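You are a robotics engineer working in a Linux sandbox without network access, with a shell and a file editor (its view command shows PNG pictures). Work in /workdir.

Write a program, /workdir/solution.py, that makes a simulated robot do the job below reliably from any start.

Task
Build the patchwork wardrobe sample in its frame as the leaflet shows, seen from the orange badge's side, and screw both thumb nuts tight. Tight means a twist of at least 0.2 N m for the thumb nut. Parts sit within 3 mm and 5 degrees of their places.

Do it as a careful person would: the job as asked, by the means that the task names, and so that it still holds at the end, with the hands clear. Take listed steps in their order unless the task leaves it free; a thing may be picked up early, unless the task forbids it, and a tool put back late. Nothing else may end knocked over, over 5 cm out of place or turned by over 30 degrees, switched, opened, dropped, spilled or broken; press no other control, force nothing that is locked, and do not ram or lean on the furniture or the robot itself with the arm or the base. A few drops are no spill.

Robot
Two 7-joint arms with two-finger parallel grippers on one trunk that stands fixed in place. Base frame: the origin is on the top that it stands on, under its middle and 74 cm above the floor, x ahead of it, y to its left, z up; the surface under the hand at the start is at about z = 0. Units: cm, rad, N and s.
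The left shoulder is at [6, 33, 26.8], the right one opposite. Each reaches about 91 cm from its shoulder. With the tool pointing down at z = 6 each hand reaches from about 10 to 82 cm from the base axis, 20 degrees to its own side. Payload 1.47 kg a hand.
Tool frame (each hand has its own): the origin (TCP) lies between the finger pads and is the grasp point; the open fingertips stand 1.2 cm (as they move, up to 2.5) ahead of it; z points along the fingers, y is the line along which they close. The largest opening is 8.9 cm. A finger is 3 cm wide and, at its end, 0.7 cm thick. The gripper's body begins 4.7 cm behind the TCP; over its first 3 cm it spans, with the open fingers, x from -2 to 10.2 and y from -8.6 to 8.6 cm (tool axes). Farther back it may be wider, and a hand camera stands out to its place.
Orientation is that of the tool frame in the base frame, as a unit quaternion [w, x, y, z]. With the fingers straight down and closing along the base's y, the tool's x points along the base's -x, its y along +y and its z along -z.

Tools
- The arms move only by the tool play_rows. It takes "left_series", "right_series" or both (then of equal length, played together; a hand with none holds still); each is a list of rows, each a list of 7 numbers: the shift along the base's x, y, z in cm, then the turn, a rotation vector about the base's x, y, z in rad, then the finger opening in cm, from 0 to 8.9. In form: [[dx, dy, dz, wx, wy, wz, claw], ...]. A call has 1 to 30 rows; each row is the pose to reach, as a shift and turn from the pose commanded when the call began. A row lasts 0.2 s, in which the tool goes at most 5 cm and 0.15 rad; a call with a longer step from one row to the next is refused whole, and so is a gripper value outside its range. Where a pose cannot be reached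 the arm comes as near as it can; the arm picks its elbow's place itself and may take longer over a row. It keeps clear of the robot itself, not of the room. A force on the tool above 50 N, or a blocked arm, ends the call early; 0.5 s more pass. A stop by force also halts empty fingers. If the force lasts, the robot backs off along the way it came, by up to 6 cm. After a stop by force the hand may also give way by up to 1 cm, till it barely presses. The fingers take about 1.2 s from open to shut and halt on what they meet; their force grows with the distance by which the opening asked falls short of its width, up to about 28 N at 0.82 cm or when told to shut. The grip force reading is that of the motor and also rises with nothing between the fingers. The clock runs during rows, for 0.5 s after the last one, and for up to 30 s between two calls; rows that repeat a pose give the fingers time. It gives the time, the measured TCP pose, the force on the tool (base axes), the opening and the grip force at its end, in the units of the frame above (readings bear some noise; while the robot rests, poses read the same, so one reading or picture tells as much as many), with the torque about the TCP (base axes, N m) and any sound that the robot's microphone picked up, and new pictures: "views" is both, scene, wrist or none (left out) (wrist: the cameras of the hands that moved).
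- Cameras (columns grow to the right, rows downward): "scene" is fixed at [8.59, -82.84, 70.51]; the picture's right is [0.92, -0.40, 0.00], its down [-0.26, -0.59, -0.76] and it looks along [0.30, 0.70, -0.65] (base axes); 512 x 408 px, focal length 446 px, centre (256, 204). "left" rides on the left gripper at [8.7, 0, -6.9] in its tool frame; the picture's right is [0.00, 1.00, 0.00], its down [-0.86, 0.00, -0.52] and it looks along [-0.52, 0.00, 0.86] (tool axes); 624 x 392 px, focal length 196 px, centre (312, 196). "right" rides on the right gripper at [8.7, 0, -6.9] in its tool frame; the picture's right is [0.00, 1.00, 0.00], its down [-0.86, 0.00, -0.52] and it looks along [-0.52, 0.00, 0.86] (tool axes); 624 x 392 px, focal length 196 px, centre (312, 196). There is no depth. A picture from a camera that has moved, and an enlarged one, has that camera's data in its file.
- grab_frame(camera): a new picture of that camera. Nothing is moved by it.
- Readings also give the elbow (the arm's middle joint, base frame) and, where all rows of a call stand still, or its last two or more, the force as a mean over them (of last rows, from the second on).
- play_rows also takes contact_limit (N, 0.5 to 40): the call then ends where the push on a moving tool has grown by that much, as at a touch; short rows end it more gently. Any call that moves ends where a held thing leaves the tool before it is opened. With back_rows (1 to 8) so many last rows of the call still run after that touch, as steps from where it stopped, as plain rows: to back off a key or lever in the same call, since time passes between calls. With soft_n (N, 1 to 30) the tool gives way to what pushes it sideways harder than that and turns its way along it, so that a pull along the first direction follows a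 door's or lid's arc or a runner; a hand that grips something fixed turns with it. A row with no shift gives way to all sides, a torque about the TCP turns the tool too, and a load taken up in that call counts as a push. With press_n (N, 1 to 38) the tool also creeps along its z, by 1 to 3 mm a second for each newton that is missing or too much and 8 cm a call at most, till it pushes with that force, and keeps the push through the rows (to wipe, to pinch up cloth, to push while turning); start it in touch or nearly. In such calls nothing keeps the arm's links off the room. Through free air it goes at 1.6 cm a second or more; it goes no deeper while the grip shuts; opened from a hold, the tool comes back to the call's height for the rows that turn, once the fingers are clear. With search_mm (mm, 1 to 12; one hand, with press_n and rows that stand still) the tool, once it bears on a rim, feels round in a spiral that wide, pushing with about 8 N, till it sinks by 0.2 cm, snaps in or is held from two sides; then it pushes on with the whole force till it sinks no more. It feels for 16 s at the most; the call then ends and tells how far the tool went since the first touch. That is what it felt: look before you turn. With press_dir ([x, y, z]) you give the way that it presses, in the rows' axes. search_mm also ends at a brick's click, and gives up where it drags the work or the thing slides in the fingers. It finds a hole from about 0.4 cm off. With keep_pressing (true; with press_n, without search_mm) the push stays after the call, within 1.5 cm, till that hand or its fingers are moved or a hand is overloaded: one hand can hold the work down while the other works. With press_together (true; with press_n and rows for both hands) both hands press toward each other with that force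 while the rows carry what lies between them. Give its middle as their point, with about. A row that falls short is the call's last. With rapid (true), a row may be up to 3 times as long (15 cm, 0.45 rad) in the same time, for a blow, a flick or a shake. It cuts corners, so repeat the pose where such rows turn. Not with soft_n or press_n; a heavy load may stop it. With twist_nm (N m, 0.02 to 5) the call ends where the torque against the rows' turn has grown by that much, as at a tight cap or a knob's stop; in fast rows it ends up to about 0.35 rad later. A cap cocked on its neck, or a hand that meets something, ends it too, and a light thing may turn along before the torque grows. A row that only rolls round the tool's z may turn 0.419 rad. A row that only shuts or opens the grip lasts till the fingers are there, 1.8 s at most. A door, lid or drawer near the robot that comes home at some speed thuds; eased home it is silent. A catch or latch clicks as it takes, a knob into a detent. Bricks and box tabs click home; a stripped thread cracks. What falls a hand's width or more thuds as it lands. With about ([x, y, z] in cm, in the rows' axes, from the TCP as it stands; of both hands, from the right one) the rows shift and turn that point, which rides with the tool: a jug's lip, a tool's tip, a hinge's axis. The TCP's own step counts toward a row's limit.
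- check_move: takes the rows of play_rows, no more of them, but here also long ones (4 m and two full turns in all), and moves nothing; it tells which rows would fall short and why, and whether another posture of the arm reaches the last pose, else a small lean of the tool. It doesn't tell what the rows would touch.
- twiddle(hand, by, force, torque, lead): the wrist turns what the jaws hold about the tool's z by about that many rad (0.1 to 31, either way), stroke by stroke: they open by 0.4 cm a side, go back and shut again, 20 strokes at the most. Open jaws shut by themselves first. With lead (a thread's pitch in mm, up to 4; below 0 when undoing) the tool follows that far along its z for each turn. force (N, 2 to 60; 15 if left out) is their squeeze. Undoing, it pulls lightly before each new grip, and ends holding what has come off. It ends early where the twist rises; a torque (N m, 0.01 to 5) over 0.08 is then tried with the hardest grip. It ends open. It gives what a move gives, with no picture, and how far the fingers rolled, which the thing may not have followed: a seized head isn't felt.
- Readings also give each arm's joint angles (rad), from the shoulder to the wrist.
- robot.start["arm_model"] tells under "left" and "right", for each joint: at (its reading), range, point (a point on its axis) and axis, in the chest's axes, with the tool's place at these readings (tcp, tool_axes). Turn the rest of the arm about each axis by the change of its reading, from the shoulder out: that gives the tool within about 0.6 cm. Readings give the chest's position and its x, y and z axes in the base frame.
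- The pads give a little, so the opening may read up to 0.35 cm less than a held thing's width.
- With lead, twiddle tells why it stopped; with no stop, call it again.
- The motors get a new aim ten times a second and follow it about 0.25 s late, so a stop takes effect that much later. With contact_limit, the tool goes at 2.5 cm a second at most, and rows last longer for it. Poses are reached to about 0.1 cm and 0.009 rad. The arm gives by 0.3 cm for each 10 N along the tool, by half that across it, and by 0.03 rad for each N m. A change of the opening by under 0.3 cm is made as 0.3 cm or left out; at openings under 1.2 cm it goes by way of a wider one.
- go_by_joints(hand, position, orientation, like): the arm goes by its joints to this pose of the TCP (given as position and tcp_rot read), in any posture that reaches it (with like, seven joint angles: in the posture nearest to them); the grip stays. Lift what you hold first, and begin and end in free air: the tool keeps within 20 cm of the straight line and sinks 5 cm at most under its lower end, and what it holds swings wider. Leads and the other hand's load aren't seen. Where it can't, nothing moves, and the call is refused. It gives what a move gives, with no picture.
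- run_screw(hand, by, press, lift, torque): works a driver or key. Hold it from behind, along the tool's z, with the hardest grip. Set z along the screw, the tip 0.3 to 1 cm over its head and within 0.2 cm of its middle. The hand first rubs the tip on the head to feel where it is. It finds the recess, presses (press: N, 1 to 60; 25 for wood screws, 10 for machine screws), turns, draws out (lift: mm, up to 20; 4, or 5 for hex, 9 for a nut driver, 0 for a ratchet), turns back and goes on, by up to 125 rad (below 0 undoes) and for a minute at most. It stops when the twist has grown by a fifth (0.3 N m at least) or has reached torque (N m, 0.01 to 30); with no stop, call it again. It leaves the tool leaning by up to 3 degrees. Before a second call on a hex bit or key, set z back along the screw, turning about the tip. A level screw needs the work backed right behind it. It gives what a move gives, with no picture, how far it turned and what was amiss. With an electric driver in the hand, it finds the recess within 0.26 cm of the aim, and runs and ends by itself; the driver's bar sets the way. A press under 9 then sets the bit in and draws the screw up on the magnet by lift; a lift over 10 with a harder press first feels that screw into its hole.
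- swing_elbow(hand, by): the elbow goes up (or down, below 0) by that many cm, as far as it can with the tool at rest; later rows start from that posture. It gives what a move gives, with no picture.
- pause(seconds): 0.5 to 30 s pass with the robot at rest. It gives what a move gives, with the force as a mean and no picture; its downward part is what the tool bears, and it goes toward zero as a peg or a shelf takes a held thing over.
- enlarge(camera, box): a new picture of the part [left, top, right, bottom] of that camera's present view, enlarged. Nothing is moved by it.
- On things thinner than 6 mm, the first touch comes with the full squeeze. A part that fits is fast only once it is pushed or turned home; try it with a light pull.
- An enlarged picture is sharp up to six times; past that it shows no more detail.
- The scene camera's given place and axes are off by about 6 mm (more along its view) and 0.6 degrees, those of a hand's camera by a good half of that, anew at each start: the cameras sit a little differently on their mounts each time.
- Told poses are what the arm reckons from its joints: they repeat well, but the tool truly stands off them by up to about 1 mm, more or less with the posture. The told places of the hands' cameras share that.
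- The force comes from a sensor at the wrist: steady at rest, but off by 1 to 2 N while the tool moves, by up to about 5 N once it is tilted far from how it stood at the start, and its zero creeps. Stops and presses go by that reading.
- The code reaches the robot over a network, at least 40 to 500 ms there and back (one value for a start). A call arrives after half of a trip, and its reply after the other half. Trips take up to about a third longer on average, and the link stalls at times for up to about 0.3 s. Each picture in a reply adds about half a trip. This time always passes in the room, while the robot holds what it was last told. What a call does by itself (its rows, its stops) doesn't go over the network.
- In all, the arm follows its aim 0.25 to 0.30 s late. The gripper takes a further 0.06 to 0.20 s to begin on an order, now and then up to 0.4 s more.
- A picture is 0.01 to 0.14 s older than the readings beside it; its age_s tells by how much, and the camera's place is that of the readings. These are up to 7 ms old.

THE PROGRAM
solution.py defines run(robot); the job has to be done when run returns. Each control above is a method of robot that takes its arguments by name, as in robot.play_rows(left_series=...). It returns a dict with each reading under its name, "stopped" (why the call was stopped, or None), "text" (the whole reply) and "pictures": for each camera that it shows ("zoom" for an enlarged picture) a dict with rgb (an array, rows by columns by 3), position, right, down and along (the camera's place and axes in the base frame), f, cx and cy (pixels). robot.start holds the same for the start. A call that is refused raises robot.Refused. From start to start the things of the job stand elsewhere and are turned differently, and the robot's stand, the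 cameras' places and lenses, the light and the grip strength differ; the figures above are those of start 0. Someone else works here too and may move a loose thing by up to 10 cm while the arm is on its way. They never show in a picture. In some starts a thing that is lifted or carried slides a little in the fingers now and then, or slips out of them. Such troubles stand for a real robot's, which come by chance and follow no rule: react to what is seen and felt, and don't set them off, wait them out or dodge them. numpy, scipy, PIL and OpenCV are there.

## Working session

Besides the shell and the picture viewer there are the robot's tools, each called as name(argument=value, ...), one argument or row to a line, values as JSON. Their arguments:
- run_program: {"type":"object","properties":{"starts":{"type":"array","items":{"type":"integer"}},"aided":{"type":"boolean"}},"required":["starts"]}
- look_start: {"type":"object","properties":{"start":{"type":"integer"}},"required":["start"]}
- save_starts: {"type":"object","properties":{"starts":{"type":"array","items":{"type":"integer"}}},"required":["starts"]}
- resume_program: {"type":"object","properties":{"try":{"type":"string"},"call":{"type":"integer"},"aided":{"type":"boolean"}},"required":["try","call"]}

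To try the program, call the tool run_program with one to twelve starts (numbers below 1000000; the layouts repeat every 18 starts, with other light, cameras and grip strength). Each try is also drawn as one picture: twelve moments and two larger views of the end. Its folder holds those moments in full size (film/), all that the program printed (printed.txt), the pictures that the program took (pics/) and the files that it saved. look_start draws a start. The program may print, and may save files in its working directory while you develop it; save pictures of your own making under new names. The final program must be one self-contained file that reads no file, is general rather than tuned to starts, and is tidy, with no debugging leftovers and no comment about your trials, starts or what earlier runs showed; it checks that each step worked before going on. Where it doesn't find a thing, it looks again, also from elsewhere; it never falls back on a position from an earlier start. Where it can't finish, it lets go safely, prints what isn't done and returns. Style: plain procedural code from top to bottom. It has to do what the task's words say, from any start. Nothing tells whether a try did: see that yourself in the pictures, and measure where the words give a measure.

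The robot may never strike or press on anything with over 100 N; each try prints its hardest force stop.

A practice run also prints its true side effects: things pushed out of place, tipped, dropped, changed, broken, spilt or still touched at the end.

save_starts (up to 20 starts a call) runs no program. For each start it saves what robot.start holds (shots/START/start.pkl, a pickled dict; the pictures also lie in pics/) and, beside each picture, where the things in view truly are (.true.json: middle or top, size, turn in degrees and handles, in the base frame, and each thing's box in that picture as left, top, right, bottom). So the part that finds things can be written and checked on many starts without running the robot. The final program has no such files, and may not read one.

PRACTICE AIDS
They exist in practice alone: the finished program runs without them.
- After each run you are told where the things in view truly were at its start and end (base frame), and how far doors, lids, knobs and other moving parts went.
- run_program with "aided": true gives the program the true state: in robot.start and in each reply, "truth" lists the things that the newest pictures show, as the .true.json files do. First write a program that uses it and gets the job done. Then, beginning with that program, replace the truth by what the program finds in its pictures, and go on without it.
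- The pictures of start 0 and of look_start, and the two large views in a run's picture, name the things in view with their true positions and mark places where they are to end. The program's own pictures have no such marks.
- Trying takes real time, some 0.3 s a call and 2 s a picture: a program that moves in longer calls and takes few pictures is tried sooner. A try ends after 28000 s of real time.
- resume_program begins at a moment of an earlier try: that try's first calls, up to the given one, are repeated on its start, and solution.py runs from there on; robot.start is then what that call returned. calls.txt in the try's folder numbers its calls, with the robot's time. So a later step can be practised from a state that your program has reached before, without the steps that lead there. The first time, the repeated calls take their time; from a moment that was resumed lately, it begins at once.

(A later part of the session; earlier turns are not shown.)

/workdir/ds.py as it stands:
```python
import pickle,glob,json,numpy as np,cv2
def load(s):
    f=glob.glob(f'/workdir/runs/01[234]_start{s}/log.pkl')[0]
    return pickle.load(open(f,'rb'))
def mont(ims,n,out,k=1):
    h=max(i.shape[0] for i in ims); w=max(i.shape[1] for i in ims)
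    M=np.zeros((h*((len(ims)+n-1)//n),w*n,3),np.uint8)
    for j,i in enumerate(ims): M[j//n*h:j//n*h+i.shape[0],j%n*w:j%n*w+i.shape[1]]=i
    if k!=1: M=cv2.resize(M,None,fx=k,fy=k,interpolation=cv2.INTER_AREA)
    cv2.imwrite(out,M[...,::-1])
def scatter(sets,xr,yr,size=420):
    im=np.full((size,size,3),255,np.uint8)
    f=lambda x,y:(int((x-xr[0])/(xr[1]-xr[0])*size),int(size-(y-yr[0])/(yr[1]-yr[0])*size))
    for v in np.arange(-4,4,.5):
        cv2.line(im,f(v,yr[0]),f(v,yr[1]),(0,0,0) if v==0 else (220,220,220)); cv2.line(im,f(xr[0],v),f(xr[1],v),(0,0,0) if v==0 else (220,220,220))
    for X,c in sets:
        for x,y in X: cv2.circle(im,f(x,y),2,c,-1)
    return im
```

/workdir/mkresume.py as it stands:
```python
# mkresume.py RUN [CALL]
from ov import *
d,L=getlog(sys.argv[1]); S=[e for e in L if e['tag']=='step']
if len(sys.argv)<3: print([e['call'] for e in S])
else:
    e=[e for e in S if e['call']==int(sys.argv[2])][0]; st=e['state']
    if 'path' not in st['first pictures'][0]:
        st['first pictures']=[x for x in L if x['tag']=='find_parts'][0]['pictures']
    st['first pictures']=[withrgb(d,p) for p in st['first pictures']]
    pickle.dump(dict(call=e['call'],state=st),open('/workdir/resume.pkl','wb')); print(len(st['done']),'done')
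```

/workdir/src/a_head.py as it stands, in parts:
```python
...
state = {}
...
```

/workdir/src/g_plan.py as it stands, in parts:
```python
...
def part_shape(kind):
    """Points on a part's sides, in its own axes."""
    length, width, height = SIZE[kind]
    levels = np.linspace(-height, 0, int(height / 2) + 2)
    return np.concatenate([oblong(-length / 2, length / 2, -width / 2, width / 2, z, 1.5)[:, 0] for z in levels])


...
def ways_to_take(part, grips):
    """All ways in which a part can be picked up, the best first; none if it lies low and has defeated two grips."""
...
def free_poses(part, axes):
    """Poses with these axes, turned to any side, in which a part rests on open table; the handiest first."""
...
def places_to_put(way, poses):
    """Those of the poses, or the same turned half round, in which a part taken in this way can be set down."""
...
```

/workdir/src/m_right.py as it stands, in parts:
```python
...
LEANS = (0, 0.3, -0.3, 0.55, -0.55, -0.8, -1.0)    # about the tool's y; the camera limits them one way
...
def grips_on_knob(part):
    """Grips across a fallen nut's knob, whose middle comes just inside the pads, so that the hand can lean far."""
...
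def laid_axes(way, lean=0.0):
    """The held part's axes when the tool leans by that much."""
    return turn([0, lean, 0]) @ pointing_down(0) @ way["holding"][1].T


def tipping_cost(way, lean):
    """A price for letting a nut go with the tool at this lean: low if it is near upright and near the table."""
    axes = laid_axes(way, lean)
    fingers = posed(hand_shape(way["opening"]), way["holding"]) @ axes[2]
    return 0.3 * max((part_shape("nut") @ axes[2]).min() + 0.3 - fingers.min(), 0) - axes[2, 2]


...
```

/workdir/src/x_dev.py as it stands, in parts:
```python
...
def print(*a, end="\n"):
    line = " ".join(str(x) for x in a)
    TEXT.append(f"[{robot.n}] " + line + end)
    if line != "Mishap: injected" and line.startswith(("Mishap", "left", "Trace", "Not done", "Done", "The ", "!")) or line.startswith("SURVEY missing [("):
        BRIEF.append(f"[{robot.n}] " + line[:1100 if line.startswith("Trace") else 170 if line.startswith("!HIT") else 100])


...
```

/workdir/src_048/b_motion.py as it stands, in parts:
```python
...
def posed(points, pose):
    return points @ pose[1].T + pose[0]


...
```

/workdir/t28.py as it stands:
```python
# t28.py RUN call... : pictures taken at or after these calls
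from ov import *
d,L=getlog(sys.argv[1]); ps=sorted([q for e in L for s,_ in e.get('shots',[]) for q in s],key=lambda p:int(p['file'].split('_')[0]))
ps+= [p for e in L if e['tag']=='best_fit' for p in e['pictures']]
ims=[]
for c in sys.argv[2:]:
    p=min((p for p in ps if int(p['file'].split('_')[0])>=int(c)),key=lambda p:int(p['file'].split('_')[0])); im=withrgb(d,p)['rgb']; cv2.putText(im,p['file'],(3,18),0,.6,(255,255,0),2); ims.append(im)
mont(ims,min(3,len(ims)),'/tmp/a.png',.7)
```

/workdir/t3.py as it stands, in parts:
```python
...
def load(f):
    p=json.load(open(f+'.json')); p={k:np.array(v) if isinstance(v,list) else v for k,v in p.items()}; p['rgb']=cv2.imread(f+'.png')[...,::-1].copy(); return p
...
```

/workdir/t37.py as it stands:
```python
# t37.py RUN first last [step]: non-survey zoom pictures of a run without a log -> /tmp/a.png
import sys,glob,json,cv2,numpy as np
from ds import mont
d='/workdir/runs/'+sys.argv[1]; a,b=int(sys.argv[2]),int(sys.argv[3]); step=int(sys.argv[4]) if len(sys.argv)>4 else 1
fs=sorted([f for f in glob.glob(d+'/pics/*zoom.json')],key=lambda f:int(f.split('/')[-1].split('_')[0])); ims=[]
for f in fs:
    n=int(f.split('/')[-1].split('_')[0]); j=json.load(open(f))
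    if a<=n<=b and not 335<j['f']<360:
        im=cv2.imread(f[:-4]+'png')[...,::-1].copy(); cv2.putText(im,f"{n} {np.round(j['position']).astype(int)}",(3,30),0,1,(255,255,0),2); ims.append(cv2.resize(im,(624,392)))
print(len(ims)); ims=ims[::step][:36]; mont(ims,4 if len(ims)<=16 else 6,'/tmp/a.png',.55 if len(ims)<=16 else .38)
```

```bash
cd /workdir; grep -n -E "^ *(2220|2221|2228|2229|2230|2326|2335|2336)\b" runs/049_start202/calls.txt | cut -c1-250; cat ov.py | head -40; cat src/e_shapes.py
```

```text
2220:2220 4226.1 s play_rows
2221:2221 4227.9 s play_rows
2228:2228 4250.9 s play_rows
2229:2229 4252.5 s play_rows
2230:2230 4254.7 s play_rows
2326:2326 4437.0 s play_rows
2335:2335 4459.1 s play_rows
2336:2336 4460.7 s play_rows
from tdev import *
def getlog(run):
    d=glob.glob(f'/workdir/runs/{run}*')[0]; L=pickle.load(open(d+'/log.pkl','rb'))
    fs=sorted([f for f in glob.glob(d+'/pics/*.json') if 'true' not in f],key=lambda f:int(f.split('/')[-1].split('_')[0]))
    K=np.array([[*j['position'],*j['right'],j['cx']/50,j['cy']/50,j['f']/50] for j in (json.load(open(f)) for f in fs)]); at=0
    ps=[p for e in L for p in e.get('pictures',[])+[q for s,_ in e.get('shots',[]) for q in s]]; seen={}
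    for p in sorted(ps,key=lambda p:int(p['file'].split('_')[0])):
        if p['file'] not in seen:
            e=np.abs(K-[*p['position'],*p['right'],p['cx']/50,p['cy']/50,p['f']/50]).sum(1)[at:]
            at+=int(np.flatnonzero(e<max(e.min(),0)+1e-3)[0]) if e.min()>2e-3 else int(np.flatnonzero(e<2e-3)[0]); seen[p['file']]=fs[at][:-4]+'png'; at=min(at+1,len(fs)-1)
        p['path']=seen[p['file']]
    return d,L
def withrgb(d,p): return dict(p,rgb=cv2.imread(p['path'])[...,::-1].copy())
def firstpics(d,L):
    e=[e for e in L if e['tag']=='step'][-1]; P=e['state'].get('first pictures')
    if not P or 'path' not in P[0]: P=[e for e in L if e['tag']=='find_parts'][0]['pictures']
    return [withrgb(d,p) for p in P]
def frame_base():
    """The badge, the bottom rail and its two sockets."""
    sockets = [oblong(-0.52, 0.52, y - 0.79, y + 0.79, SILL, 0.6)[:, ::-1] for y in (-BAY_PITCH / 2, BAY_PITCH / 2)]
    rail = [strokes([[1.2 * s, -16 * s, SILL], [1.2 * s, 16 * s, SILL]], 1.5) for s in (-1, 1)]
    return np.concatenate([oblong(-4, -2, -7, 7, 1.7, 1.0), *rail, *sockets])


def upright_top(web, flanges):
    """The top of a stile or post, whose web and flanges span these ranges of y."""
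    lips = [oblong(0.75 * s, 0.93 * s, *flanges, 0, 0.4) for s in (-1, 1)]
    return np.concatenate([oblong(-0.56, 0.56, *web, 0, 0.4), *lips])


def post_top(side):
    return upright_top((-0.4 * side, 0.8 * side), (-side, 0.8 * side)) + [0, 1.5 * BAY_PITCH * side, POST_TOP]


def part_top(kind):
    """What a camera at its x end sees of a part from above."""
    length, width, height = SIZE[kind]
    if kind == "stile":
        return upright_top((-0.4, 0.4), (-1, 1))
    if kind == "nut":
        return np.concatenate([ring(0, 0, 0, 0.52), ring(0, 0, 0, 0.32)[:, ::-1]])
    x, y = np.array([length, width]) / 2 - BEVEL * (kind in BARS)
    sides = [strokes([[-x, s * y, 0], [x, s * y, 0]], 1.0) for s in (-1, 1)]
    ends = [strokes([[s * x, -0.8 * y, 0], [s * x, 0.8 * y, 0]], 0.12) for s in (-1, 1)]
    if kind == "rail":
        return np.concatenate(sides + [ring(s * BAY_PITCH / 2, 0, 0, 0.435) for s in (-1, 1)])
    return np.concatenate([*sides, *ends, ends[1] + [BEVEL, 0, BEVEL - height]])


def part_in_hand(kind):
    """What the hand's camera sees of a part that it holds."""
    length, width, height = SIZE[kind]
    if kind == "stile":
        half = np.concatenate([strokes([[0.95, 1, 0], [0.95, 1, -16.4]], 1.2),
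                               strokes([[0.95, 0.8, -16.4], [0.95, 0.98, -16.4]], 0.06),
                               strokes([[0.5, 0, -18.5], [0.5, 0.6, -18.5]], 0.15),
                               strokes([[0.5, 0.75, -17.9], [0.5, 0.75, -18.3]], 0.2),
                               strokes([[0, 0.3, 0.1], [0, 0.3, 0.8]], 0.25),
                               *(strokes([[x, 0.4, 0], [x, 0.95, 0]], 0.2) for x in (0.95, 0.75, -0.75, -0.95))])
        return np.concatenate([half, half * [1, -1, 1]])
    if kind in PANELS:
        x, y = length / 2 - BEVEL, width / 2 - BEVEL / 2
        corners = [strokes([[x, s * y, 0], [x, s * y, -height]], 1.0) for s in (-1, 1)]
        return np.concatenate([part_top(kind), *corners])
    return part_top(kind)


def box_edges(middle, size, eye):
    """Strokes along those edges of a box that show from the eye."""
    lines, half = [], np.array(size) / 2
    for axis in np.eye(3):
        u, v = np.roll(axis, 1), np.roll(axis, 2)
        for one, other in ((u, v), (u, -v), (-u, v), (-u, -v)):
            point = middle + (one + other) * (half - BEVEL / 2)
            if max((eye - point) @ one, (eye - point) @ other) > 0:
                lines.append(strokes([point - axis * half, point + axis * half], min(1.0, axis @ half / 2)))
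    return np.concatenate(lines)


def part_seen_from(kind, eye):
    """What shows of a part from any side; the eye is given in the part's axes."""
    length, width, height = SIZE[kind]
    if kind == "stile":
        groove = [strokes([[x, np.sign(eye[1]), 0], [x, np.sign(eye[1]), -16.4]], 1.0) for x in (-0.75, 0.75)]
        return np.concatenate([box_edges(-8.2 * UP, (length, width, 16.4), eye), *groove * int(abs(eye[1]) > 4),
                               box_edges(-17.5 * UP, (1.0, 1.5, 2.2), eye), box_edges(0.5 * UP, (0.5, 0.5, 1.0), eye)])
    if kind == "nut":
        rims = [ring(0, 0, z, 1.25) for z in (0, -1.15)]
        rims = [rim[(eye[:2] @ rim[:, 0, :2].T > 0) | shown] for rim, shown in zip(rims, (eye[2] > 0, eye[2] < -1.15))]
        level, hub = (0, 0.52) if eye[2] > 0 else (-height, 0.8)
        return np.concatenate(rims + [ring(0, 0, level, hub), ring(0, 0, level, 0.32)] * int(abs(eye[2]) > 5))
    return box_edges(-height / 2 * UP, SIZE[kind], eye)


def corners_of(kind, pose, margin=0.0):
    return posed(cube(-SIZE[kind][2] / 2 * UP, np.add(SIZE[kind], 2 * margin)), pose)


def with_axes(kind, pose, axes):
    """A part's pose with other axes, but the same middle."""
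    return pose[0] + SIZE[kind][2] / 2 * (axes - pose[1])[:, 2], axes
```

```bash
cd /workdir; cat src/b_motion.py
```

```text
# ---------------------------------------------------------------- poses and moves

def wrap(angle):
    return (angle + np.pi) % (2 * np.pi) - np.pi


def heading(angle):
    return np.array([np.cos(angle), np.sin(angle), 0.0])


def turn(vector):
    return Rotation.from_rotvec(vector).as_matrix()


def turn_vector(matrix):
    return Rotation.from_matrix(matrix).as_rotvec()


def compose(outer, inner):
    return outer[0] + outer[1] @ inner[0], outer[1] @ inner[1]


def inverse(pose):
    return -pose[0] @ pose[1], pose[1].T


def posed(points, pose):
    return points @ pose[1].T + pose[0]


def backed(pose, distance):
    """The tool's pose drawn back along the fingers."""
    return pose[0] - distance * pose[1][:, 2], pose[1]


def shifted(pose, shift):
    return pose[0] + shift, pose[1]


def pointing_down(bearing):
    """Tool axes with the fingers straight down and the camera towards the bearing."""
    return np.column_stack([heading(bearing), heading(bearing - np.pi / 2), -UP])


def shortest_turn(start, end):
    """The least rotation vector that takes one direction into another."""
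    axis = np.cross(start, end)
    size = np.linalg.norm(axis)
    return axis / size * np.arctan2(size, start @ end) if size > 1e-9 else np.zeros(3)


def lean_and_bearing(axes):
    lean = shortest_turn(-UP, axes[:, 2])
    x = turn(-lean) @ axes[:, 0]
    return lean, np.arctan2(x[1], x[0])


def polar(hand, position):
    """Radius and azimuth of a point about the hand's shoulder."""
    d = position[:2] - SHOULDER[hand][:2]
    return np.hypot(*d), np.arctan2(d[1], d[0])


def around(hand, radius, azimuth, height):
    return SHOULDER[hand] * [1, 1, 0] + radius * heading(azimuth) + height * UP


def measured(hand):
    w, x, y, z = state["reply"][hand + "_tcp_rot"]
    return np.array(state["reply"][hand + "_position"]), Rotation.from_quat([x, y, z, w]).as_matrix()


def finger_gap(hand):
    return state["reply"][hand + "_finger_gap"]


def holding(hand):
    return bool(state["held"]) and state["held"]["hand"] == hand


def as_rows(hand, poses):
    """Rows for the poses, with turns that run on smoothly past half a turn."""
    (origin, origin_axes), rows, last = state["aim"][hand], [], np.zeros(3)
    for position, axes in poses:
        w = turn_vector(axes @ origin_axes.T)
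        whole_turn = 2 * np.pi * w / max(np.linalg.norm(w), 1e-9)
        last = min((w, w - whole_turn), key=lambda option: np.linalg.norm(option - last))
        rows.append([float(v) for v in (*(position - origin), *last, state["claw"][hand])])
    return rows


def play(hand, poses, **options):
    """Plays poses (position, axes) as rows; gives why the arm stopped short, or None."""
    for first in range(0, len(poses), 30):
        chunk = poses[first:first + 30]
        start = state["aim"][hand]
        state["reply"] = robot.play_rows(**{hand + "_series": as_rows(hand, chunk)}, **options)
        position, axes = measured(hand)
        goal, goal_axes = chunk[-1]
        error, twist = position - goal, turn_vector(axes @ goal_axes.T)
        stopped = state["reply"]["stopped"]
        if not stopped and np.linalg.norm(error) < 0.5 and np.linalg.norm(twist) < 0.04:
            state["aim"][hand] = goal + 0.15 * error, turn(0.15 * twist) @ goal_axes
            continue
        state["aim"][hand] = position, axes
        if stopped and "row's line" in stopped:
            line = straight([start] + chunk, 0.02, 0.002)
            state["aim"][hand] = min(line, key=lambda pose: np.linalg.norm(pose[0] - position))
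        return stopped or FELL_SHORT
    return None


def straight(poses, step, turn_step=0.12):
    """Poses along straight lines through the given ones, in steps no longer than asked."""
    out = []
    for (p0, axes0), (p1, axes1) in zip(poses, poses[1:]):
        w = turn_vector(axes1 @ axes0.T)
        n = int(max(np.linalg.norm(p1 - p0) / step, np.linalg.norm(w) / turn_step)) + 1
        out += [(p0 + (p1 - p0) * i / n, turn(w * i / n) @ axes0) for i in range(1, n + 1)]
    return out


def move(hand, position, axes=None, step=2.5, rest=0, **options):
    """Goes straight to a pose and rests there for some rows."""
    axes = state["aim"][hand][1] if axes is None else axes
    poses = straight([state["aim"][hand], (position, axes)], step)
    return play(hand, poses + poses[-1:] * rest, **options)


def settle(hand, pose, tries=3):
    """Goes to a pose and trims what the readings show to be left over."""
    aim = pose
    for _ in range(tries):
        move(hand, *aim)
        position, axes = measured(hand)
        error, twist = pose[0] - position, turn_vector(pose[1] @ axes.T)
        if np.linalg.norm(error[:2]) < 0.05 and np.abs(twist).max() < 0.0035:
            return
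        aim = aim[0] + 0.7 * error, turn(0.7 * twist) @ aim[1]


def set_claw(hand, opening):
    state["claw"][hand] = opening
    return play(hand, [state["aim"][hand]] * 2)


def wrist_roll(hand, position, axes):
    """The camera's bearing from the arm's outward direction; the wrist ends near half a turn."""
    return wrap(lean_and_bearing(axes)[1] - polar(hand, position)[1])


def eased_wrist(hand, share):
    """Upright tool axes that take this share of its winding out of the last joint."""
    winding = SIDE[hand] * state["reply"][hand + "_joint angles"][6]
    return pointing_down(lean_and_bearing(measured(hand)[1])[1] - share * winding)


def wrist_centre(hand, position, axes):
    outward = heading(polar(hand, position - 24.7 * axes[:, 2])[1])
    across = outward - axes[:, 2] * (outward @ axes[:, 2])
    return position - 24.7 * axes[:, 2] - 7.6 * across / np.linalg.norm(across)


def elbow_when_up(hand, pose):
    wrist = wrist_centre(hand, *pose)
    span = np.linalg.norm(wrist - SHOULDER[hand])
    way = (wrist - SHOULDER[hand]) / span
    along = np.clip((span ** 2 + 29.8 ** 2 - 35.1 ** 2) / (2 * span), -29.8, 29.8)
    above = (UP - way * way[2]) / np.hypot(*way[:2])
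    return SHOULDER[hand] + along * way + np.sqrt(29.8 ** 2 - along ** 2) * above


def beyond_table(hand, pose):
    """How far the hand, or what it holds, juts out past the table's far edge toward the wall."""
    points = np.concatenate([cube([2.8, 0, -8], [15.2, 10.4, 8]), cube([0, 0, -25], [9, 9, 0])])
    if holding(hand):
        points = np.concatenate([points, corners_of(state["held"]["part"]["kind"], state["held"]["pose"])])
    return posed(points, pose)[:, 0].max() - state["far edge"]


def in_reach(hand, position, axes):
    arm = wrist_centre(hand, position, axes) - SHOULDER[hand]
    return (15.0 < np.linalg.norm(arm) < 64.0 and np.hypot(*arm[:2]) > 11.0
            and abs(wrist_roll(hand, position, axes)) < 2.8 and beyond_table(hand, (position, axes)) < 0.5)


def highest(radius):
    """How high the TCP gets at this radius, pointing down."""
    return 2.1 + np.sqrt(max(63.5 ** 2 - (radius - 7.6) ** 2, 0))


def farthest(height):
    return 7.6 + np.sqrt(63.5 ** 2 - (height - 2.1) ** 2)


def swing(hand, corners):
    """Poses through the given ones that swing about the shoulder and keep within the wrist's range."""
    figures = [np.r_[polar(hand, p), p[2], wrist_roll(hand, p, axes), lean_and_bearing(axes)[0]]
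               for p, axes in corners]
    poses = corners[:1]
    for start, end in zip(figures, figures[1:]):
        change = end - start
        shift = np.linalg.norm(change[:3] * [1, max(start[0], end[0]), 1])
        twist = abs(change[1] + change[3]) + np.linalg.norm(change[4:])
        if shift > 0.05 or twist > 0.005:
            for t in [*np.linspace(0, 1, int(max(shift / 3.8, twist / 0.13)) + 2)[1:], 1.0]:
                radius, azimuth, height, roll, *lean = start + t * change
                pose = around(hand, radius, azimuth, height), turn(lean) @ pointing_down(azimuth + roll)
                poses.append(shifted(pose, -max(beyond_table(hand, pose) - 0.5, 0) * heading(0)))
    return straight(poses + corners[-1:], 4.8, 0.145)


def way_up(hand, pose, height):
    """The corners of the way from a pose up to a travelling height."""
    radius, azimuth = polar(hand, pose[0])
    if pose[0][2] >= height and radius <= farthest(height):
        return [pose]
    radius = max(radius, 25.0)
    upright = pointing_down(lean_and_bearing(pose[1])[1])
    return [pose, (around(hand, radius, azimuth, max(min(height, highest(radius)), pose[0][2])), upright),
            (around(hand, min(radius, farthest(height)), azimuth, height), upright)]


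def route(hand, start, end, height):
    return swing(hand, way_up(hand, start, height) + way_up(hand, end, height)[::-1])


def can_follow(hand, poses):
    """Whether the arm can follow the poses from where it is without meeting the robot itself."""
    spaced = [poses[i] for i in np.unique(np.linspace(0, len(poses) - 1, 30).round().astype(int))]
    try:
        text = robot.check_move(**{hand + "_series": as_rows(hand, spaced)})["text"]
    except robot.Refused as refusal:
        text = str(refusal)
    if "every row is in reach" not in text: print("CANNOT", hand, poses[-1][0].round(), text[text.find("("):][:70])  # DEV
    return "every row is in reach" in text


def raise_elbow(hand):
    """Swings the elbow back up where it has sunk sideways toward the work."""
    sunk = elbow_when_up(hand, measured(hand))[2] - state["reply"][hand + "_elbow"][2]
    if sunk > 4.0:
        print("ELBOW", hand, round(sunk), state["reply"][hand + "_joint angles"], end=" ")  # DEV
        state["reply"] = robot.swing_elbow(hand=hand, by=float(sunk - 0.5))
        print(round(elbow_when_up(hand, measured(hand))[2] - state["reply"][hand + "_elbow"][2]), state["reply"][hand + "_joint angles"], state["reply"]["stopped"], np.round(measured(hand)[0] - state["aim"][hand][0], 2))  # DEV


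def travel(hand, pose, height=33.0):
    """Goes up to a travelling height, across, and down to a pose; an empty arm that gets stuck unwinds itself."""
    down = way_up(hand, pose, height)[::-1]
    for corners in [way_up(hand, state["aim"][hand], height) + down[:1]] + [down] * (len(down) > 1):
        stopped = play(hand, swing(hand, [state["aim"][hand]] + corners[1:]))
        if stopped: print("SHORT", measured(hand)[0], state["reply"][hand + "_joint angles"], [l for l in state["reply"]["text"].split("\n") if len(l) > 75 and "axes" not in l])  # DEV
        if stopped == FELL_SHORT and not holding(hand) and state["aim"][hand][0][2] > 32:
            unwind(hand, SIDE[hand] * np.clip(SIDE[hand] * polar(hand, state["aim"][hand][0])[1], 0, 1.6))
        check(not stopped, f"the {hand} hand did not get to {np.round(pose[0])}: {stopped}")
        raise_elbow(hand)


def park(hand):
    """Takes the hand out to its side, clear of the work and of the other arm."""
    pose = around(hand, 42.0, 1.6 * SIDE[hand], 38.0), pointing_down(1.6 * SIDE[hand])
    if np.linalg.norm(state["aim"][hand][0] - pose[0]) > 2.0:
        travel(hand, pose)


def usual_joints(hand, azimuth):
    third = -0.42 * (SIDE[hand] * azimuth + 0.7)
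    return [-SIDE[hand] * azimuth - third, -0.2, third, 1.7, 0.0, 1.6, 0.0]


def unwind(hand, azimuth):
    """Takes the arm by its joints into its usual posture, with the hand high over the table."""
    x, y, z, w = Rotation.from_matrix(pointing_down(azimuth)).as_quat().tolist()
    state["reply"] = robot.go_by_joints(hand=hand, position=around(hand, 42.0, azimuth, 42.0).tolist(),
                                        orientation=[w, x, y, z], like=usual_joints(hand, float(azimuth)))
    state["aim"][hand] = measured(hand)
    print("UNWIND", hand, state["reply"][hand + "_joint angles"], state["reply"]["stopped"])  # DEV


def relax(hand):
    """Brings an empty arm back to its usual posture if its joints have wound away from it."""
    azimuth = polar(hand, state["aim"][hand][0])[1]
    if abs(state["reply"][hand + "_joint angles"][2] - usual_joints(hand, azimuth)[2]) > 0.7:
        travel(hand, (around(hand, 42.0, azimuth, 42.0), pointing_down(azimuth)))
        unwind(hand, azimuth)
```

```bash
cd /workdir; cat tdev.py | head -30; cat t31.py; cat build.sh final.sh; python3 mkresume.py 049_start202 | cut -c1-700
```

```text
import sys,time,glob,numpy as np
np.set_printoptions(suppress=True,linewidth=200)
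from ds import *
for f in sorted(glob.glob('/workdir/src/[a-w]_*.py')): exec(compile(open(f).read(),f,'exec'))
def draw(p,ends,k=1,col=(0,255,0),im=None):
    if im is None: im=cv2.resize(p['rgb'].copy(),None,fx=k,fy=k,interpolation=cv2.INTER_CUBIC)
    for e in ends:
        m=e.mean(0); e=m+(e-m)*0.6
        uv=np.clip((e*k-0.5)*16,-1e6,1e6).astype(int); cv2.line(im,tuple(uv[0]),tuple(uv[1]),col,1,cv2.LINE_AA,4)
    return im
def truth(s):
    T={}
    for f in glob.glob(f'/workdir/shots/{s%18}/pics/*.true.json'):
        for t in json.load(open(f))['things']: T[(t['name'],*t['centre'])]=t
    return list(T.values())
# drag options at a logged step: t31.py RUN CALL
from tdev import *
d=glob.glob(f'/workdir/runs/{sys.argv[1]}*')[0]; L=pickle.load(open(d+'/log.pkl','rb')); S=[e for e in L if e['tag']=='step']
print([e['call'] for e in S][-22:])
e=[e for e in S if e['call']>=int(sys.argv[2])][0]; state.update(e['state']); print(e['call'])
for part in [p for s in next_steps() for p in parts_for(s)]:
    print(part['kind'],part['rest'],corners_of(part['kind'],part['pose']).mean(0).round(2),part['pose'][1].round(2), state['frame'])
    boxes,pulls=obstacles(part),pulls_on(part); print([(round(float(c),1),p.round(1)[:2].tolist(),[q['kind'] for q in s]) for c,p,_,s in pulls])
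    for hand,(cost,op,pose) in product(HANDS,presses_on(part)):
        c=cost_to_reach(hand,pose,op,boxes)
        if c<np.inf: print(hand,op,pose[0].round(1),pose[1][:,2].round(2),round(c,1),[round(float(cost_to_reach(hand,shifted(pose,p+o),op,obstacles(part,*s))),1) for _,p,o,s in pulls])
#!/bin/bash
# build.sh [extra file]  : concatenates the sources
cd /workdir; cat src/[a-w]_*.py $1 > solution.py; python3 -m pyflakes solution.py 2>/dev/null; python3 -c "import ast;ast.parse(open('solution.py').read())"
#!/bin/sh
cd /workdir; cat src/[a-w]_*.py | grep -v '# DEV$' > solution.py
[97, 123, 129, 154, 179, 205, 235, 254, 256, 324, 337, 409, 430, 432, 501, 525, 546, 548, 626, 649, 668, 670, 833, 895, 928, 956, 966, 1036, 1044, 1126, 1135, 1207, 1238, 1257, 1259, 1328, 1351, 1370, 1372, 1453, 1484, 1506, 1508, 1512, 1714, 1725, 1831, 1839, 1931, 1939, 2019, 2027, 2108, 2126, 2209, 2230, 2315, 2337, 2424, 2446, 2530, 2552, 2763, 2771, 2957, 2977, 2979, 3056, 3085, 3168, 3188, 3272, 3289, 3372, 3391, 3476, 3493, 3576, 3596, 3681, 3698, 3782, 3802, 3886, 3903, 3987, 4007, 4091, 4108, 4192]
```

```bash
cd /workdir; cat > t41.py <<'EOF'
# nut tipping options at a logged step
from tdev import *
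d=glob.glob(f'/workdir/runs/{sys.argv[1]}*')[0]; L=pickle.load(open(d+'/log.pkl','rb')); S=[e for e in L if e['tag']=='step']
e=[e for e in S if e['call']>=int(sys.argv[2])][0]; state.update(e['state'])
part=[p for p in state['parts'] if p['kind']=='nut' and p['rest']=='fallen'][0]
ways = ways_to_take(part, grips_on_knob(part))
ways.sort(key=lambda way: way["cost"] + 8 * min(tipping_cost(way, lean) for lean in LEANS))
for way in ways[:3]:
    print(way['hand'], round(way['cost'],2), 'tool z in part',way['holding'][1][:,2].round(2), 'tcp',way['holding'][0].round(2))
    for lean in sorted(LEANS,key=lambda l:tipping_cost(way,l)):
        ax=laid_axes(way,lean); P=list(islice(places_to_put(way,islice(free_poses(part,ax),150)),3))
        print('  ',lean,round(tipping_cost(way,lean),2),'tilt from upright',round(np.degrees(np.arccos(ax[2,2]))),len(P), P and round(posed(part_shape('nut'),P[0])[:,2].min(),2))
EOF
python3 t41.py 049_start202 2209; python3 t37.py 2>&1 | tail -1;  python3 t28.py 049_start202 2216 2218 2305 2322 2324 2433
```

```text
left 0.47 tool z in part [0. 0. 1.] tcp [-0.    0.45 -2.66]
   -1.0 0.54 tilt from upright 123 3 0.0
   -0.8 0.7 tilt from upright 134 3 0.0
   -0.55 0.86 tilt from upright 148 3 0.0
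   -0.3 0.97 tilt from upright 163 3 0.0
   0.55 1.0 tilt from upright 148 3 0.29
   0 1.04 tilt from upright 180 3 0.0
   0.3 1.05 tilt from upright 163 3 0.12
left 0.47 tool z in part [0. 0. 1.] tcp [ 0.45 -0.   -2.66]
   -1.0 0.54 tilt from upright 123 3 0.0
   -0.8 0.7 tilt from upright 134 3 0.0
   -0.55 0.86 tilt from upright 148 3 0.0
   -0.3 0.97 tilt from upright 163 3 0.0
   0.55 1.0 tilt from upright 148 3 0.29
   0 1.04 tilt from upright 180 3 0.0
   0.3 1.05 tilt from upright 163 3 0.12
left 0.47 tool z in part [0. 0. 1.] tcp [-0.   -0.45 -2.66]
   -1.0 0.54 tilt from upright 123 3 0.0
   -0.8 0.7 tilt from upright 134 3 0.0
   -0.55 0.86 tilt from upright 148 3 0.0
   -0.3 0.97 tilt from upright 163 3 0.0
   0.55 1.0 tilt from upright 148 3 0.29
   0 1.04 tilt from upright 180 3 0.0
   0.3 1.05 tilt from upright 163 3 0.12
IndexError: list index out of range
```

View /tmp/a.png

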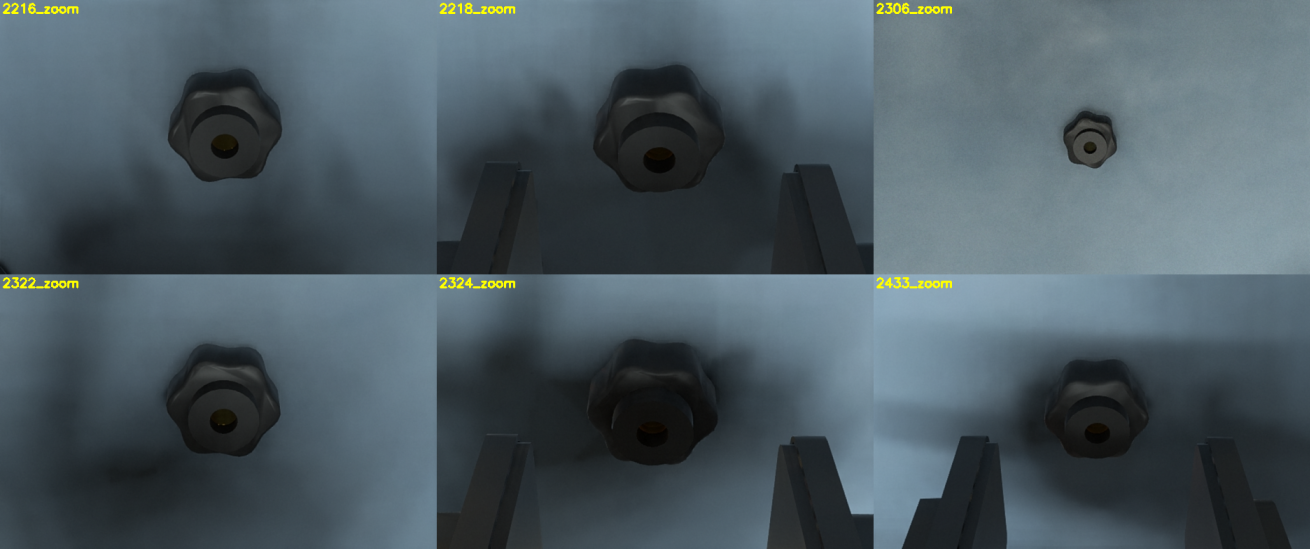

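```bash
cd /workdir; cat t27.py; cat src/d_edges.py | sed -n 1,105p; python3 t28.py 049_start202 2846 2850 2853 1822 1826 2830
```

```text
# t27.py RUN CALL : overlay of best_fit
from ov import *
d,L=getlog(sys.argv[1]); e=[e for e in L if e['tag']=='best_fit' and e['call']==int(sys.argv[2])][0]
state.update(e['state']); P=[withrgb(d,p) for p in e['pictures']]; _,kind,G=e['args']
for g in G[:3]:
  for w in turned_ways(kind,g):
    pose,share=fit_pose(P,kind,w,0.5,0.15); print(corners_of(kind,pose).mean(0).round(2),pose[1][:,2].round(2),pose[1][2].round(2),round(share,2))
pose,share=best_fit(P,kind,G); print('best',corners_of(kind,pose).mean(0).round(2),pose[1][:,2].round(2),pose[1][2].round(2),round(share,2))
ims=[draw(p,project(p,posed(part_seen_from(kind,(p['position']-pose[0])@pose[1]),pose))) for p in P]
mont(ims,2,'/tmp/a.png',1)
# ---------------------------------------------------------------- fitting outlines to pictures

FINE = [(0.25, 0.1), (0, 0.09)]    # the last rounds of a fit


def strokes(corners, step):
    """An open line through the corners, cut into short strokes (n, 2, 3)."""
    pieces = []
    for a, b in zip(corners, corners[1:]):
        points = np.linspace(a, b, int(np.ceil(np.linalg.norm(np.subtract(b, a)) / step)) + 1)
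        pieces.append(np.stack([points[:-1], points[1:]], 1))
    return np.concatenate(pieces)


def oblong(x0, x1, y0, y1, z, step):
    """Strokes round a level face, anticlockwise from above; reversed, they go round a hole."""
    x0, x1, y0, y1 = *sorted((x0, x1)), *sorted((y0, y1))
    return strokes([[x0, y0, z], [x1, y0, z], [x1, y1, z], [x0, y1, z], [x0, y0, z]], step)


def ring(x, y, z, radius):
    """Twelve strokes that touch a level circle, anticlockwise from above."""
    corners = [[x, y, z] + radius / np.cos(np.pi / 12) * heading(a) for a in np.linspace(0, 2 * np.pi, 13)]
    return strokes(corners, np.pi * radius)


def placed(shape, position, angle):
    return shape @ turn(angle * UP).T + position


def sample(image, pixels):
    flat = (pixels.reshape(len(pixels), -1, 2) - 0.5).astype(np.float32)
    values = cv2.remap(image, flat[..., 0], flat[..., 1], cv2.INTER_LINEAR, borderMode=cv2.BORDER_REPLICATE)
    return values.reshape(*pixels.shape[:-1], -1)


def in_view(picture, pixels, margin=3):
    return ((pixels > margin) & (pixels < np.array(picture["rgb"].shape[1::-1]) - margin)).all(-1)


def find_edges(picture, ends, search, reach, bright):
    """The edge point near each stroke (in pixels), after the common shift that suits them all.

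    With bright, only edges count that are brighter on the stroke's inner side.
    """
    middle, along = ends.mean(1), ends[:, 1] - ends[:, 0]
    normal = along[:, ::-1] * [1, -1] / np.maximum(np.linalg.norm(along, axis=1, keepdims=True), 1e-6)
    half = int(2 * (1.42 * search + reach)) + 3
    offsets = np.arange(-half - 1, half + 2) / 2
    grid = (middle[:, None, None] + offsets[:, None, None] * normal[:, None, None]
            + np.linspace(-0.35, 0.35, 5)[:, None] * along[:, None, None])
    profile = sample(cv2.GaussianBlur(picture["rgb"].astype(np.float32), (0, 0), 0.7), grid).mean(2)
    slope, offsets = profile[:, 2:] - profile[:, :-2], offsets[1:-1]
    strength = np.maximum(1.7 * slope[..., 0], 0) if bright else np.linalg.norm(slope, axis=2)
    peak = (strength == ndimage.maximum_filter1d(strength, 3)) & (strength > 4)
    peak[:, [0, -1]] = False
    worth = peak * strength / (strength + 12)
    expected = np.zeros(len(ends))
    if search:
        steps = np.linspace(-search, search, 2 * int(min(1.5 * search / reach + 3, 20)) + 1)
        shifts = np.stack(np.meshgrid(steps, steps), -1).reshape(-1, 2)
        spread = ndimage.gaussian_filter1d(worth, reach)
        score = np.take_along_axis(spread, np.rint(2 * normal @ shifts.T).astype(int) + half, 1).sum(0)
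        expected = normal @ shifts[np.argmax(score * (1 - 0.05 * (shifts ** 2).sum(1) / search ** 2))]
    worth *= np.maximum(1 - ((offsets - expected[:, None]) / (reach + 0.3)) ** 2, 0)
    hit = np.flatnonzero(worth.max(1) > 0)
    k = worth[hit].argmax(1)
    before, top, after = (strength[hit, k + i] for i in (-1, 0, 1))
    offset = offsets[k] + 0.25 * (before - after) / (before - 2 * top + after - 1e-6)
    return hit, middle[hit] + offset[:, None] * normal[hit], normal[hit]


def fit_outline(pictures, outline, guess, spread, rounds, bright=False, mount=None):
    """Finds the figures for which outline(figures, picture) lies on the pictures' edges.

    Each round gives how far (cm) to search and how far a single edge may be off. Gives the
    figures and the share of the strokes in view that lie on an edge.
    """
    def pixels(figures, picture, chosen=slice(None)):
        return project(picture, outline(figures, picture)[chosen], mount and mount(figures, picture))

    def misses(figures):
        return np.concatenate([((pixels(figures, picture, chosen).mean(1) - point) * normal).sum(1) / noise
                               for picture, chosen, point, normal, noise in found] + [[]])

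    def costs(figures):
        miss = misses(figures)
        return np.r_[np.sign(miss) * np.sqrt(np.log1p(miss ** 2)), (figures - guess) / spread]

    figures = guess = np.array(guess, float)
    for search, reach in rounds:
        found, total = [], 0
        for picture in pictures:
            ends = pixels(figures, picture)
            shown = np.flatnonzero(in_view(picture, ends).all(1))
            if len(shown) > 3:
                distance = np.linalg.norm(outline(figures, picture)[shown].mean(1) - picture["position"], axis=1)
                scale = picture["f"] / np.median(distance)
                hit, point, normal = find_edges(picture, ends[shown], search * scale, max(reach * scale, 1.2), bright)
                found.append((picture, shown[hit], point, normal, np.hypot(0.3, 0.3 * (search + reach) * scale)))
                total += len(shown)
        figures = least_squares(costs, figures, x_scale=spread, max_nfev=25, ftol=1e-5).x
    return figures, (np.abs(misses(figures)) < 2).sum() / max(total, 1)
```

View /tmp/a.png

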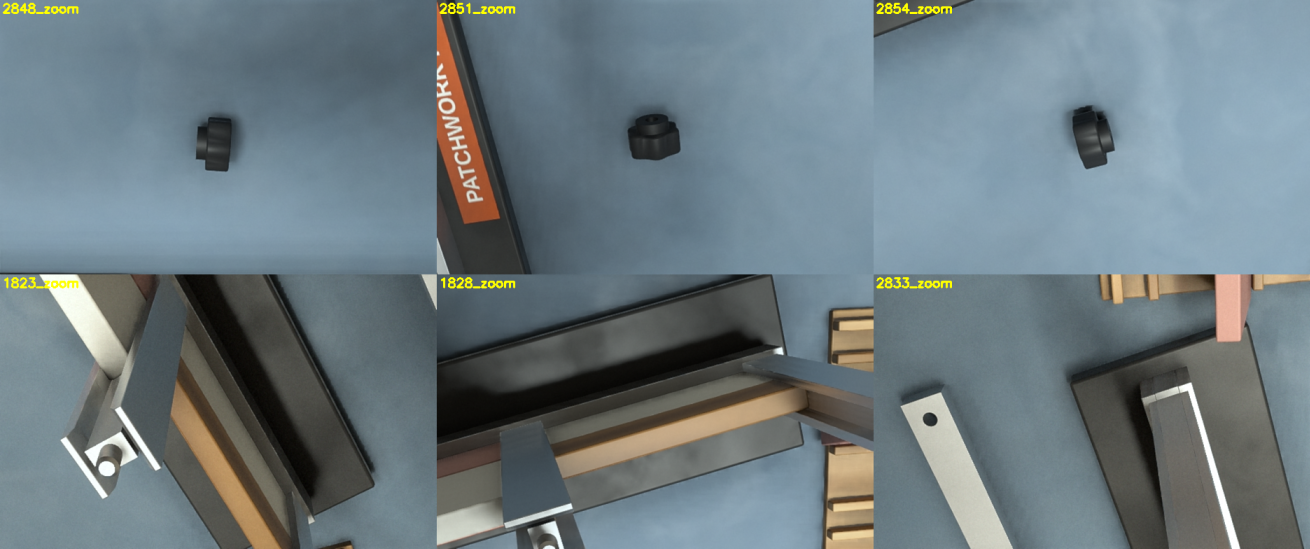

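```bash
cd /workdir; grep -E "INJECT|SEARCH|Mishap: [^i]|DRAG|!PLAN|pulled|HIT|Not done" runs/049_start193/dev.txt | cut -c1-135 | head -75
```

```text
[138] Mishap: the left hand did not get to [30. 18. 26.]: stopped in row 8 (left hand): the held thing left the tool; the commanded pos
[223] ! SEARCH stile [32.1 22.6  0.3] [0.99 0.11 0.04] 0.28 0.3
[237] ! SEARCH stile [40.2 68.9  9.9] [ 0.06 -0.31  0.95] 0.15 0.0
[251] ! SEARCH stile [ 33.3 -16.3   9.3] [-0. -0. -1.] 0.21 0.0
[267] ! SEARCH stile [13.  41.   7.2] [-0.61 -0.06 -0.79] 0.23 0.0
[280] ! SEARCH stile [32.2 16.6  1. ] [ 1. -0.  0.] 0.31 0.3
[293] ! SEARCH stile [30.  17.9  9.4] [ 0. -0.  1.] 0.51 0.0
[306] ! SEARCH stile [ 35.2 -10.9   0.9] [1. 0. 0.] 0.22 0.48
[319] ! SEARCH stile [ 35.2 -14.4   9.3] [ 0.    0.01 -1.  ] 0.22 0.0
[333] ! SEARCH stile [44.4 49.7  1.6] [-1.  0.  0.] 0.3 0.42
[336] !PLAN ('stile', 'metal', -1) right [30.  17.9 18.7] 1.0 set_in 673.8
[397] Mishap: the medium did not come up: stopped in row 6 (left hand): the held thing left the tool; the commanded pose is now the mea
[469] ! SEARCH medium [39.6 53.6  2.8] [0. 0. 1.] 0.87 0.0
[497] !PLAN ('medium', 'red', 0) left [39.6 53.6  5. ] 0.9 set_in 921.5
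[536] !INJECT ('strip', 'brass') [43. 53. 17.]
[609] ! SEARCH strip [43.2 53.7  1.9] [-0.  1. -0.] 0.88 0.0
[627] !INJECT ('strip', 'brass') [26. 56. 16.]
[699] ! SEARCH strip [28.1 54.8  1.1] [ 0. -1. -0.] 0.81 0.0
[740] !INJECT ('low', 'brown') [30. 53. 15.]
[813] ! SEARCH low [36.2 52.4  2. ] [ 0.  1. -0.] 0.88 0.0
[851] Mishap: the medium did not come up: stopped in row 5 (left hand): the held thing left the tool; the commanded pose is now the mea
[925] ! SEARCH medium [35.9 -3.8  2.8] [-0.  0. -1.] 0.92 0.0
[929] !PLAN ('medium', 'brown', 1) left [35.9 -3.8  5. ] 2.1 set_in 1564.6
[944] !INJECT ('medium', 'brown') [41. -2. 23.]
[1018] ! SEARCH medium [53.9  3.1  0.5] [-0.  1.  0.] 0.82 0.0
[1019] !PLAN ('medium', 'brown', 1) left [55.7  1.8  0.5] 2.0 hand_over 1687.1
[1074] !PLAN ('low', 'brown', -1) left [37.4 53.1  2. ] 3.9 hand_over 1807.2
[1122] !INJECT ('low', 'brown') [38. -5. 21.]
[1195] ! SEARCH low [38.6 -3.3  1.6] [ 0.01  0.92 -0.38] 0.82 0.0
[1198] ! DRAG low left 0.0 [38.1 -3.3  4.6] [-0.1 -5.   0. ] 4.0 []
[1205] !  pulled [37.8  -8.27  4.41] [-0.1, 1.2, 6.8] None
[1278] ! SEARCH low [38.7 -8.   1.6] [-0.    0.94  0.35] 0.87 0.0
[1279] !PLAN ('low', 'brown', -1) right [40.  -7.9  2.1] 2.0 hand_over 2147.4
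[1286] Mishap: the fingers did not get down to the low
[1348] !PLAN ('low', 'brown', -1) left [39.9 -7.9  2.2] 2.2 hand_over 2231.7
[1356] Mishap: the fingers did not get down to the low
[1420] ! DRAG low right 0.0 [ 38.9 -11.2   4.5] [-0.2 -8.   0. ] 3.5 ['nut']
[1426] !  pulled [ 39.44 -22.09   4.94] [0.9, 2.3, 5.8] None
[1427] !  pulled [ 39.39 -19.26   4.42] [0.4, -1.1, 2.7] None
[1497] ! SEARCH low [ 42.3 -17.    1.6] [-0.   -0.93  0.36] 0.88 0.0
[1559] !PLAN ('low', 'brown', -1) left [ 43.4 -17.7   2.1] 2.1 hand_over 2510.3
[1566] Mishap: the fingers did not get down to the low
[1626] !PLAN ('low', 'brown', -1) left [ 43.1 -17.6   2.1] 2.6 hand_over 2588.6
[1634] Mishap: the fingers did not get down to the low
[1695] ! DRAG low right 0.0 [ 42.2 -17.    4.6] [3. 0. 0.] -1.9 []
[1701] !  pulled [ 45.73 -17.21   4.67] [-3.8, 0.0, 9.1] None
[1776] ! SEARCH low [ 45.8 -17.3   1.6] [-0.01 -0.94  0.34] 0.89 0.0
[1779] !PLAN ('low', 'brown', -1) left [ 46.9 -18.1   2.1] 1.0 hand_over 2835.2
[1787] Mishap: the fingers did not get down to the low
[1847] !PLAN ('low', 'brown', -1) left [ 46.6 -18.1   2.1] 1.0 hand_over 2920.2
[1855] Mishap: the fingers did not get down to the low
[1917] ! DRAG low right 0.0 [ 45.5 -17.6   4.5] [-0. -8.  0.] -2.9 []
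[1923] !  pulled [ 45.99 -25.79   4.71] [0.4, 1.7, 5.2] None
[1993] ! SEARCH low [ 46.2 -25.7   1.6] [ 0.   -0.94 -0.35] 0.87 0.0
[1994] !PLAN ('low', 'brown', -1) right [ 47.3 -26.4   2.1] 0.9 hand_over 3140.3
[2001] Mishap: the fingers did not get down to the low
[2059] Not done: brass strip (middle), brass strip (right), brown low (right), brass strip (left), brass strip (middle), brass strip (r
```

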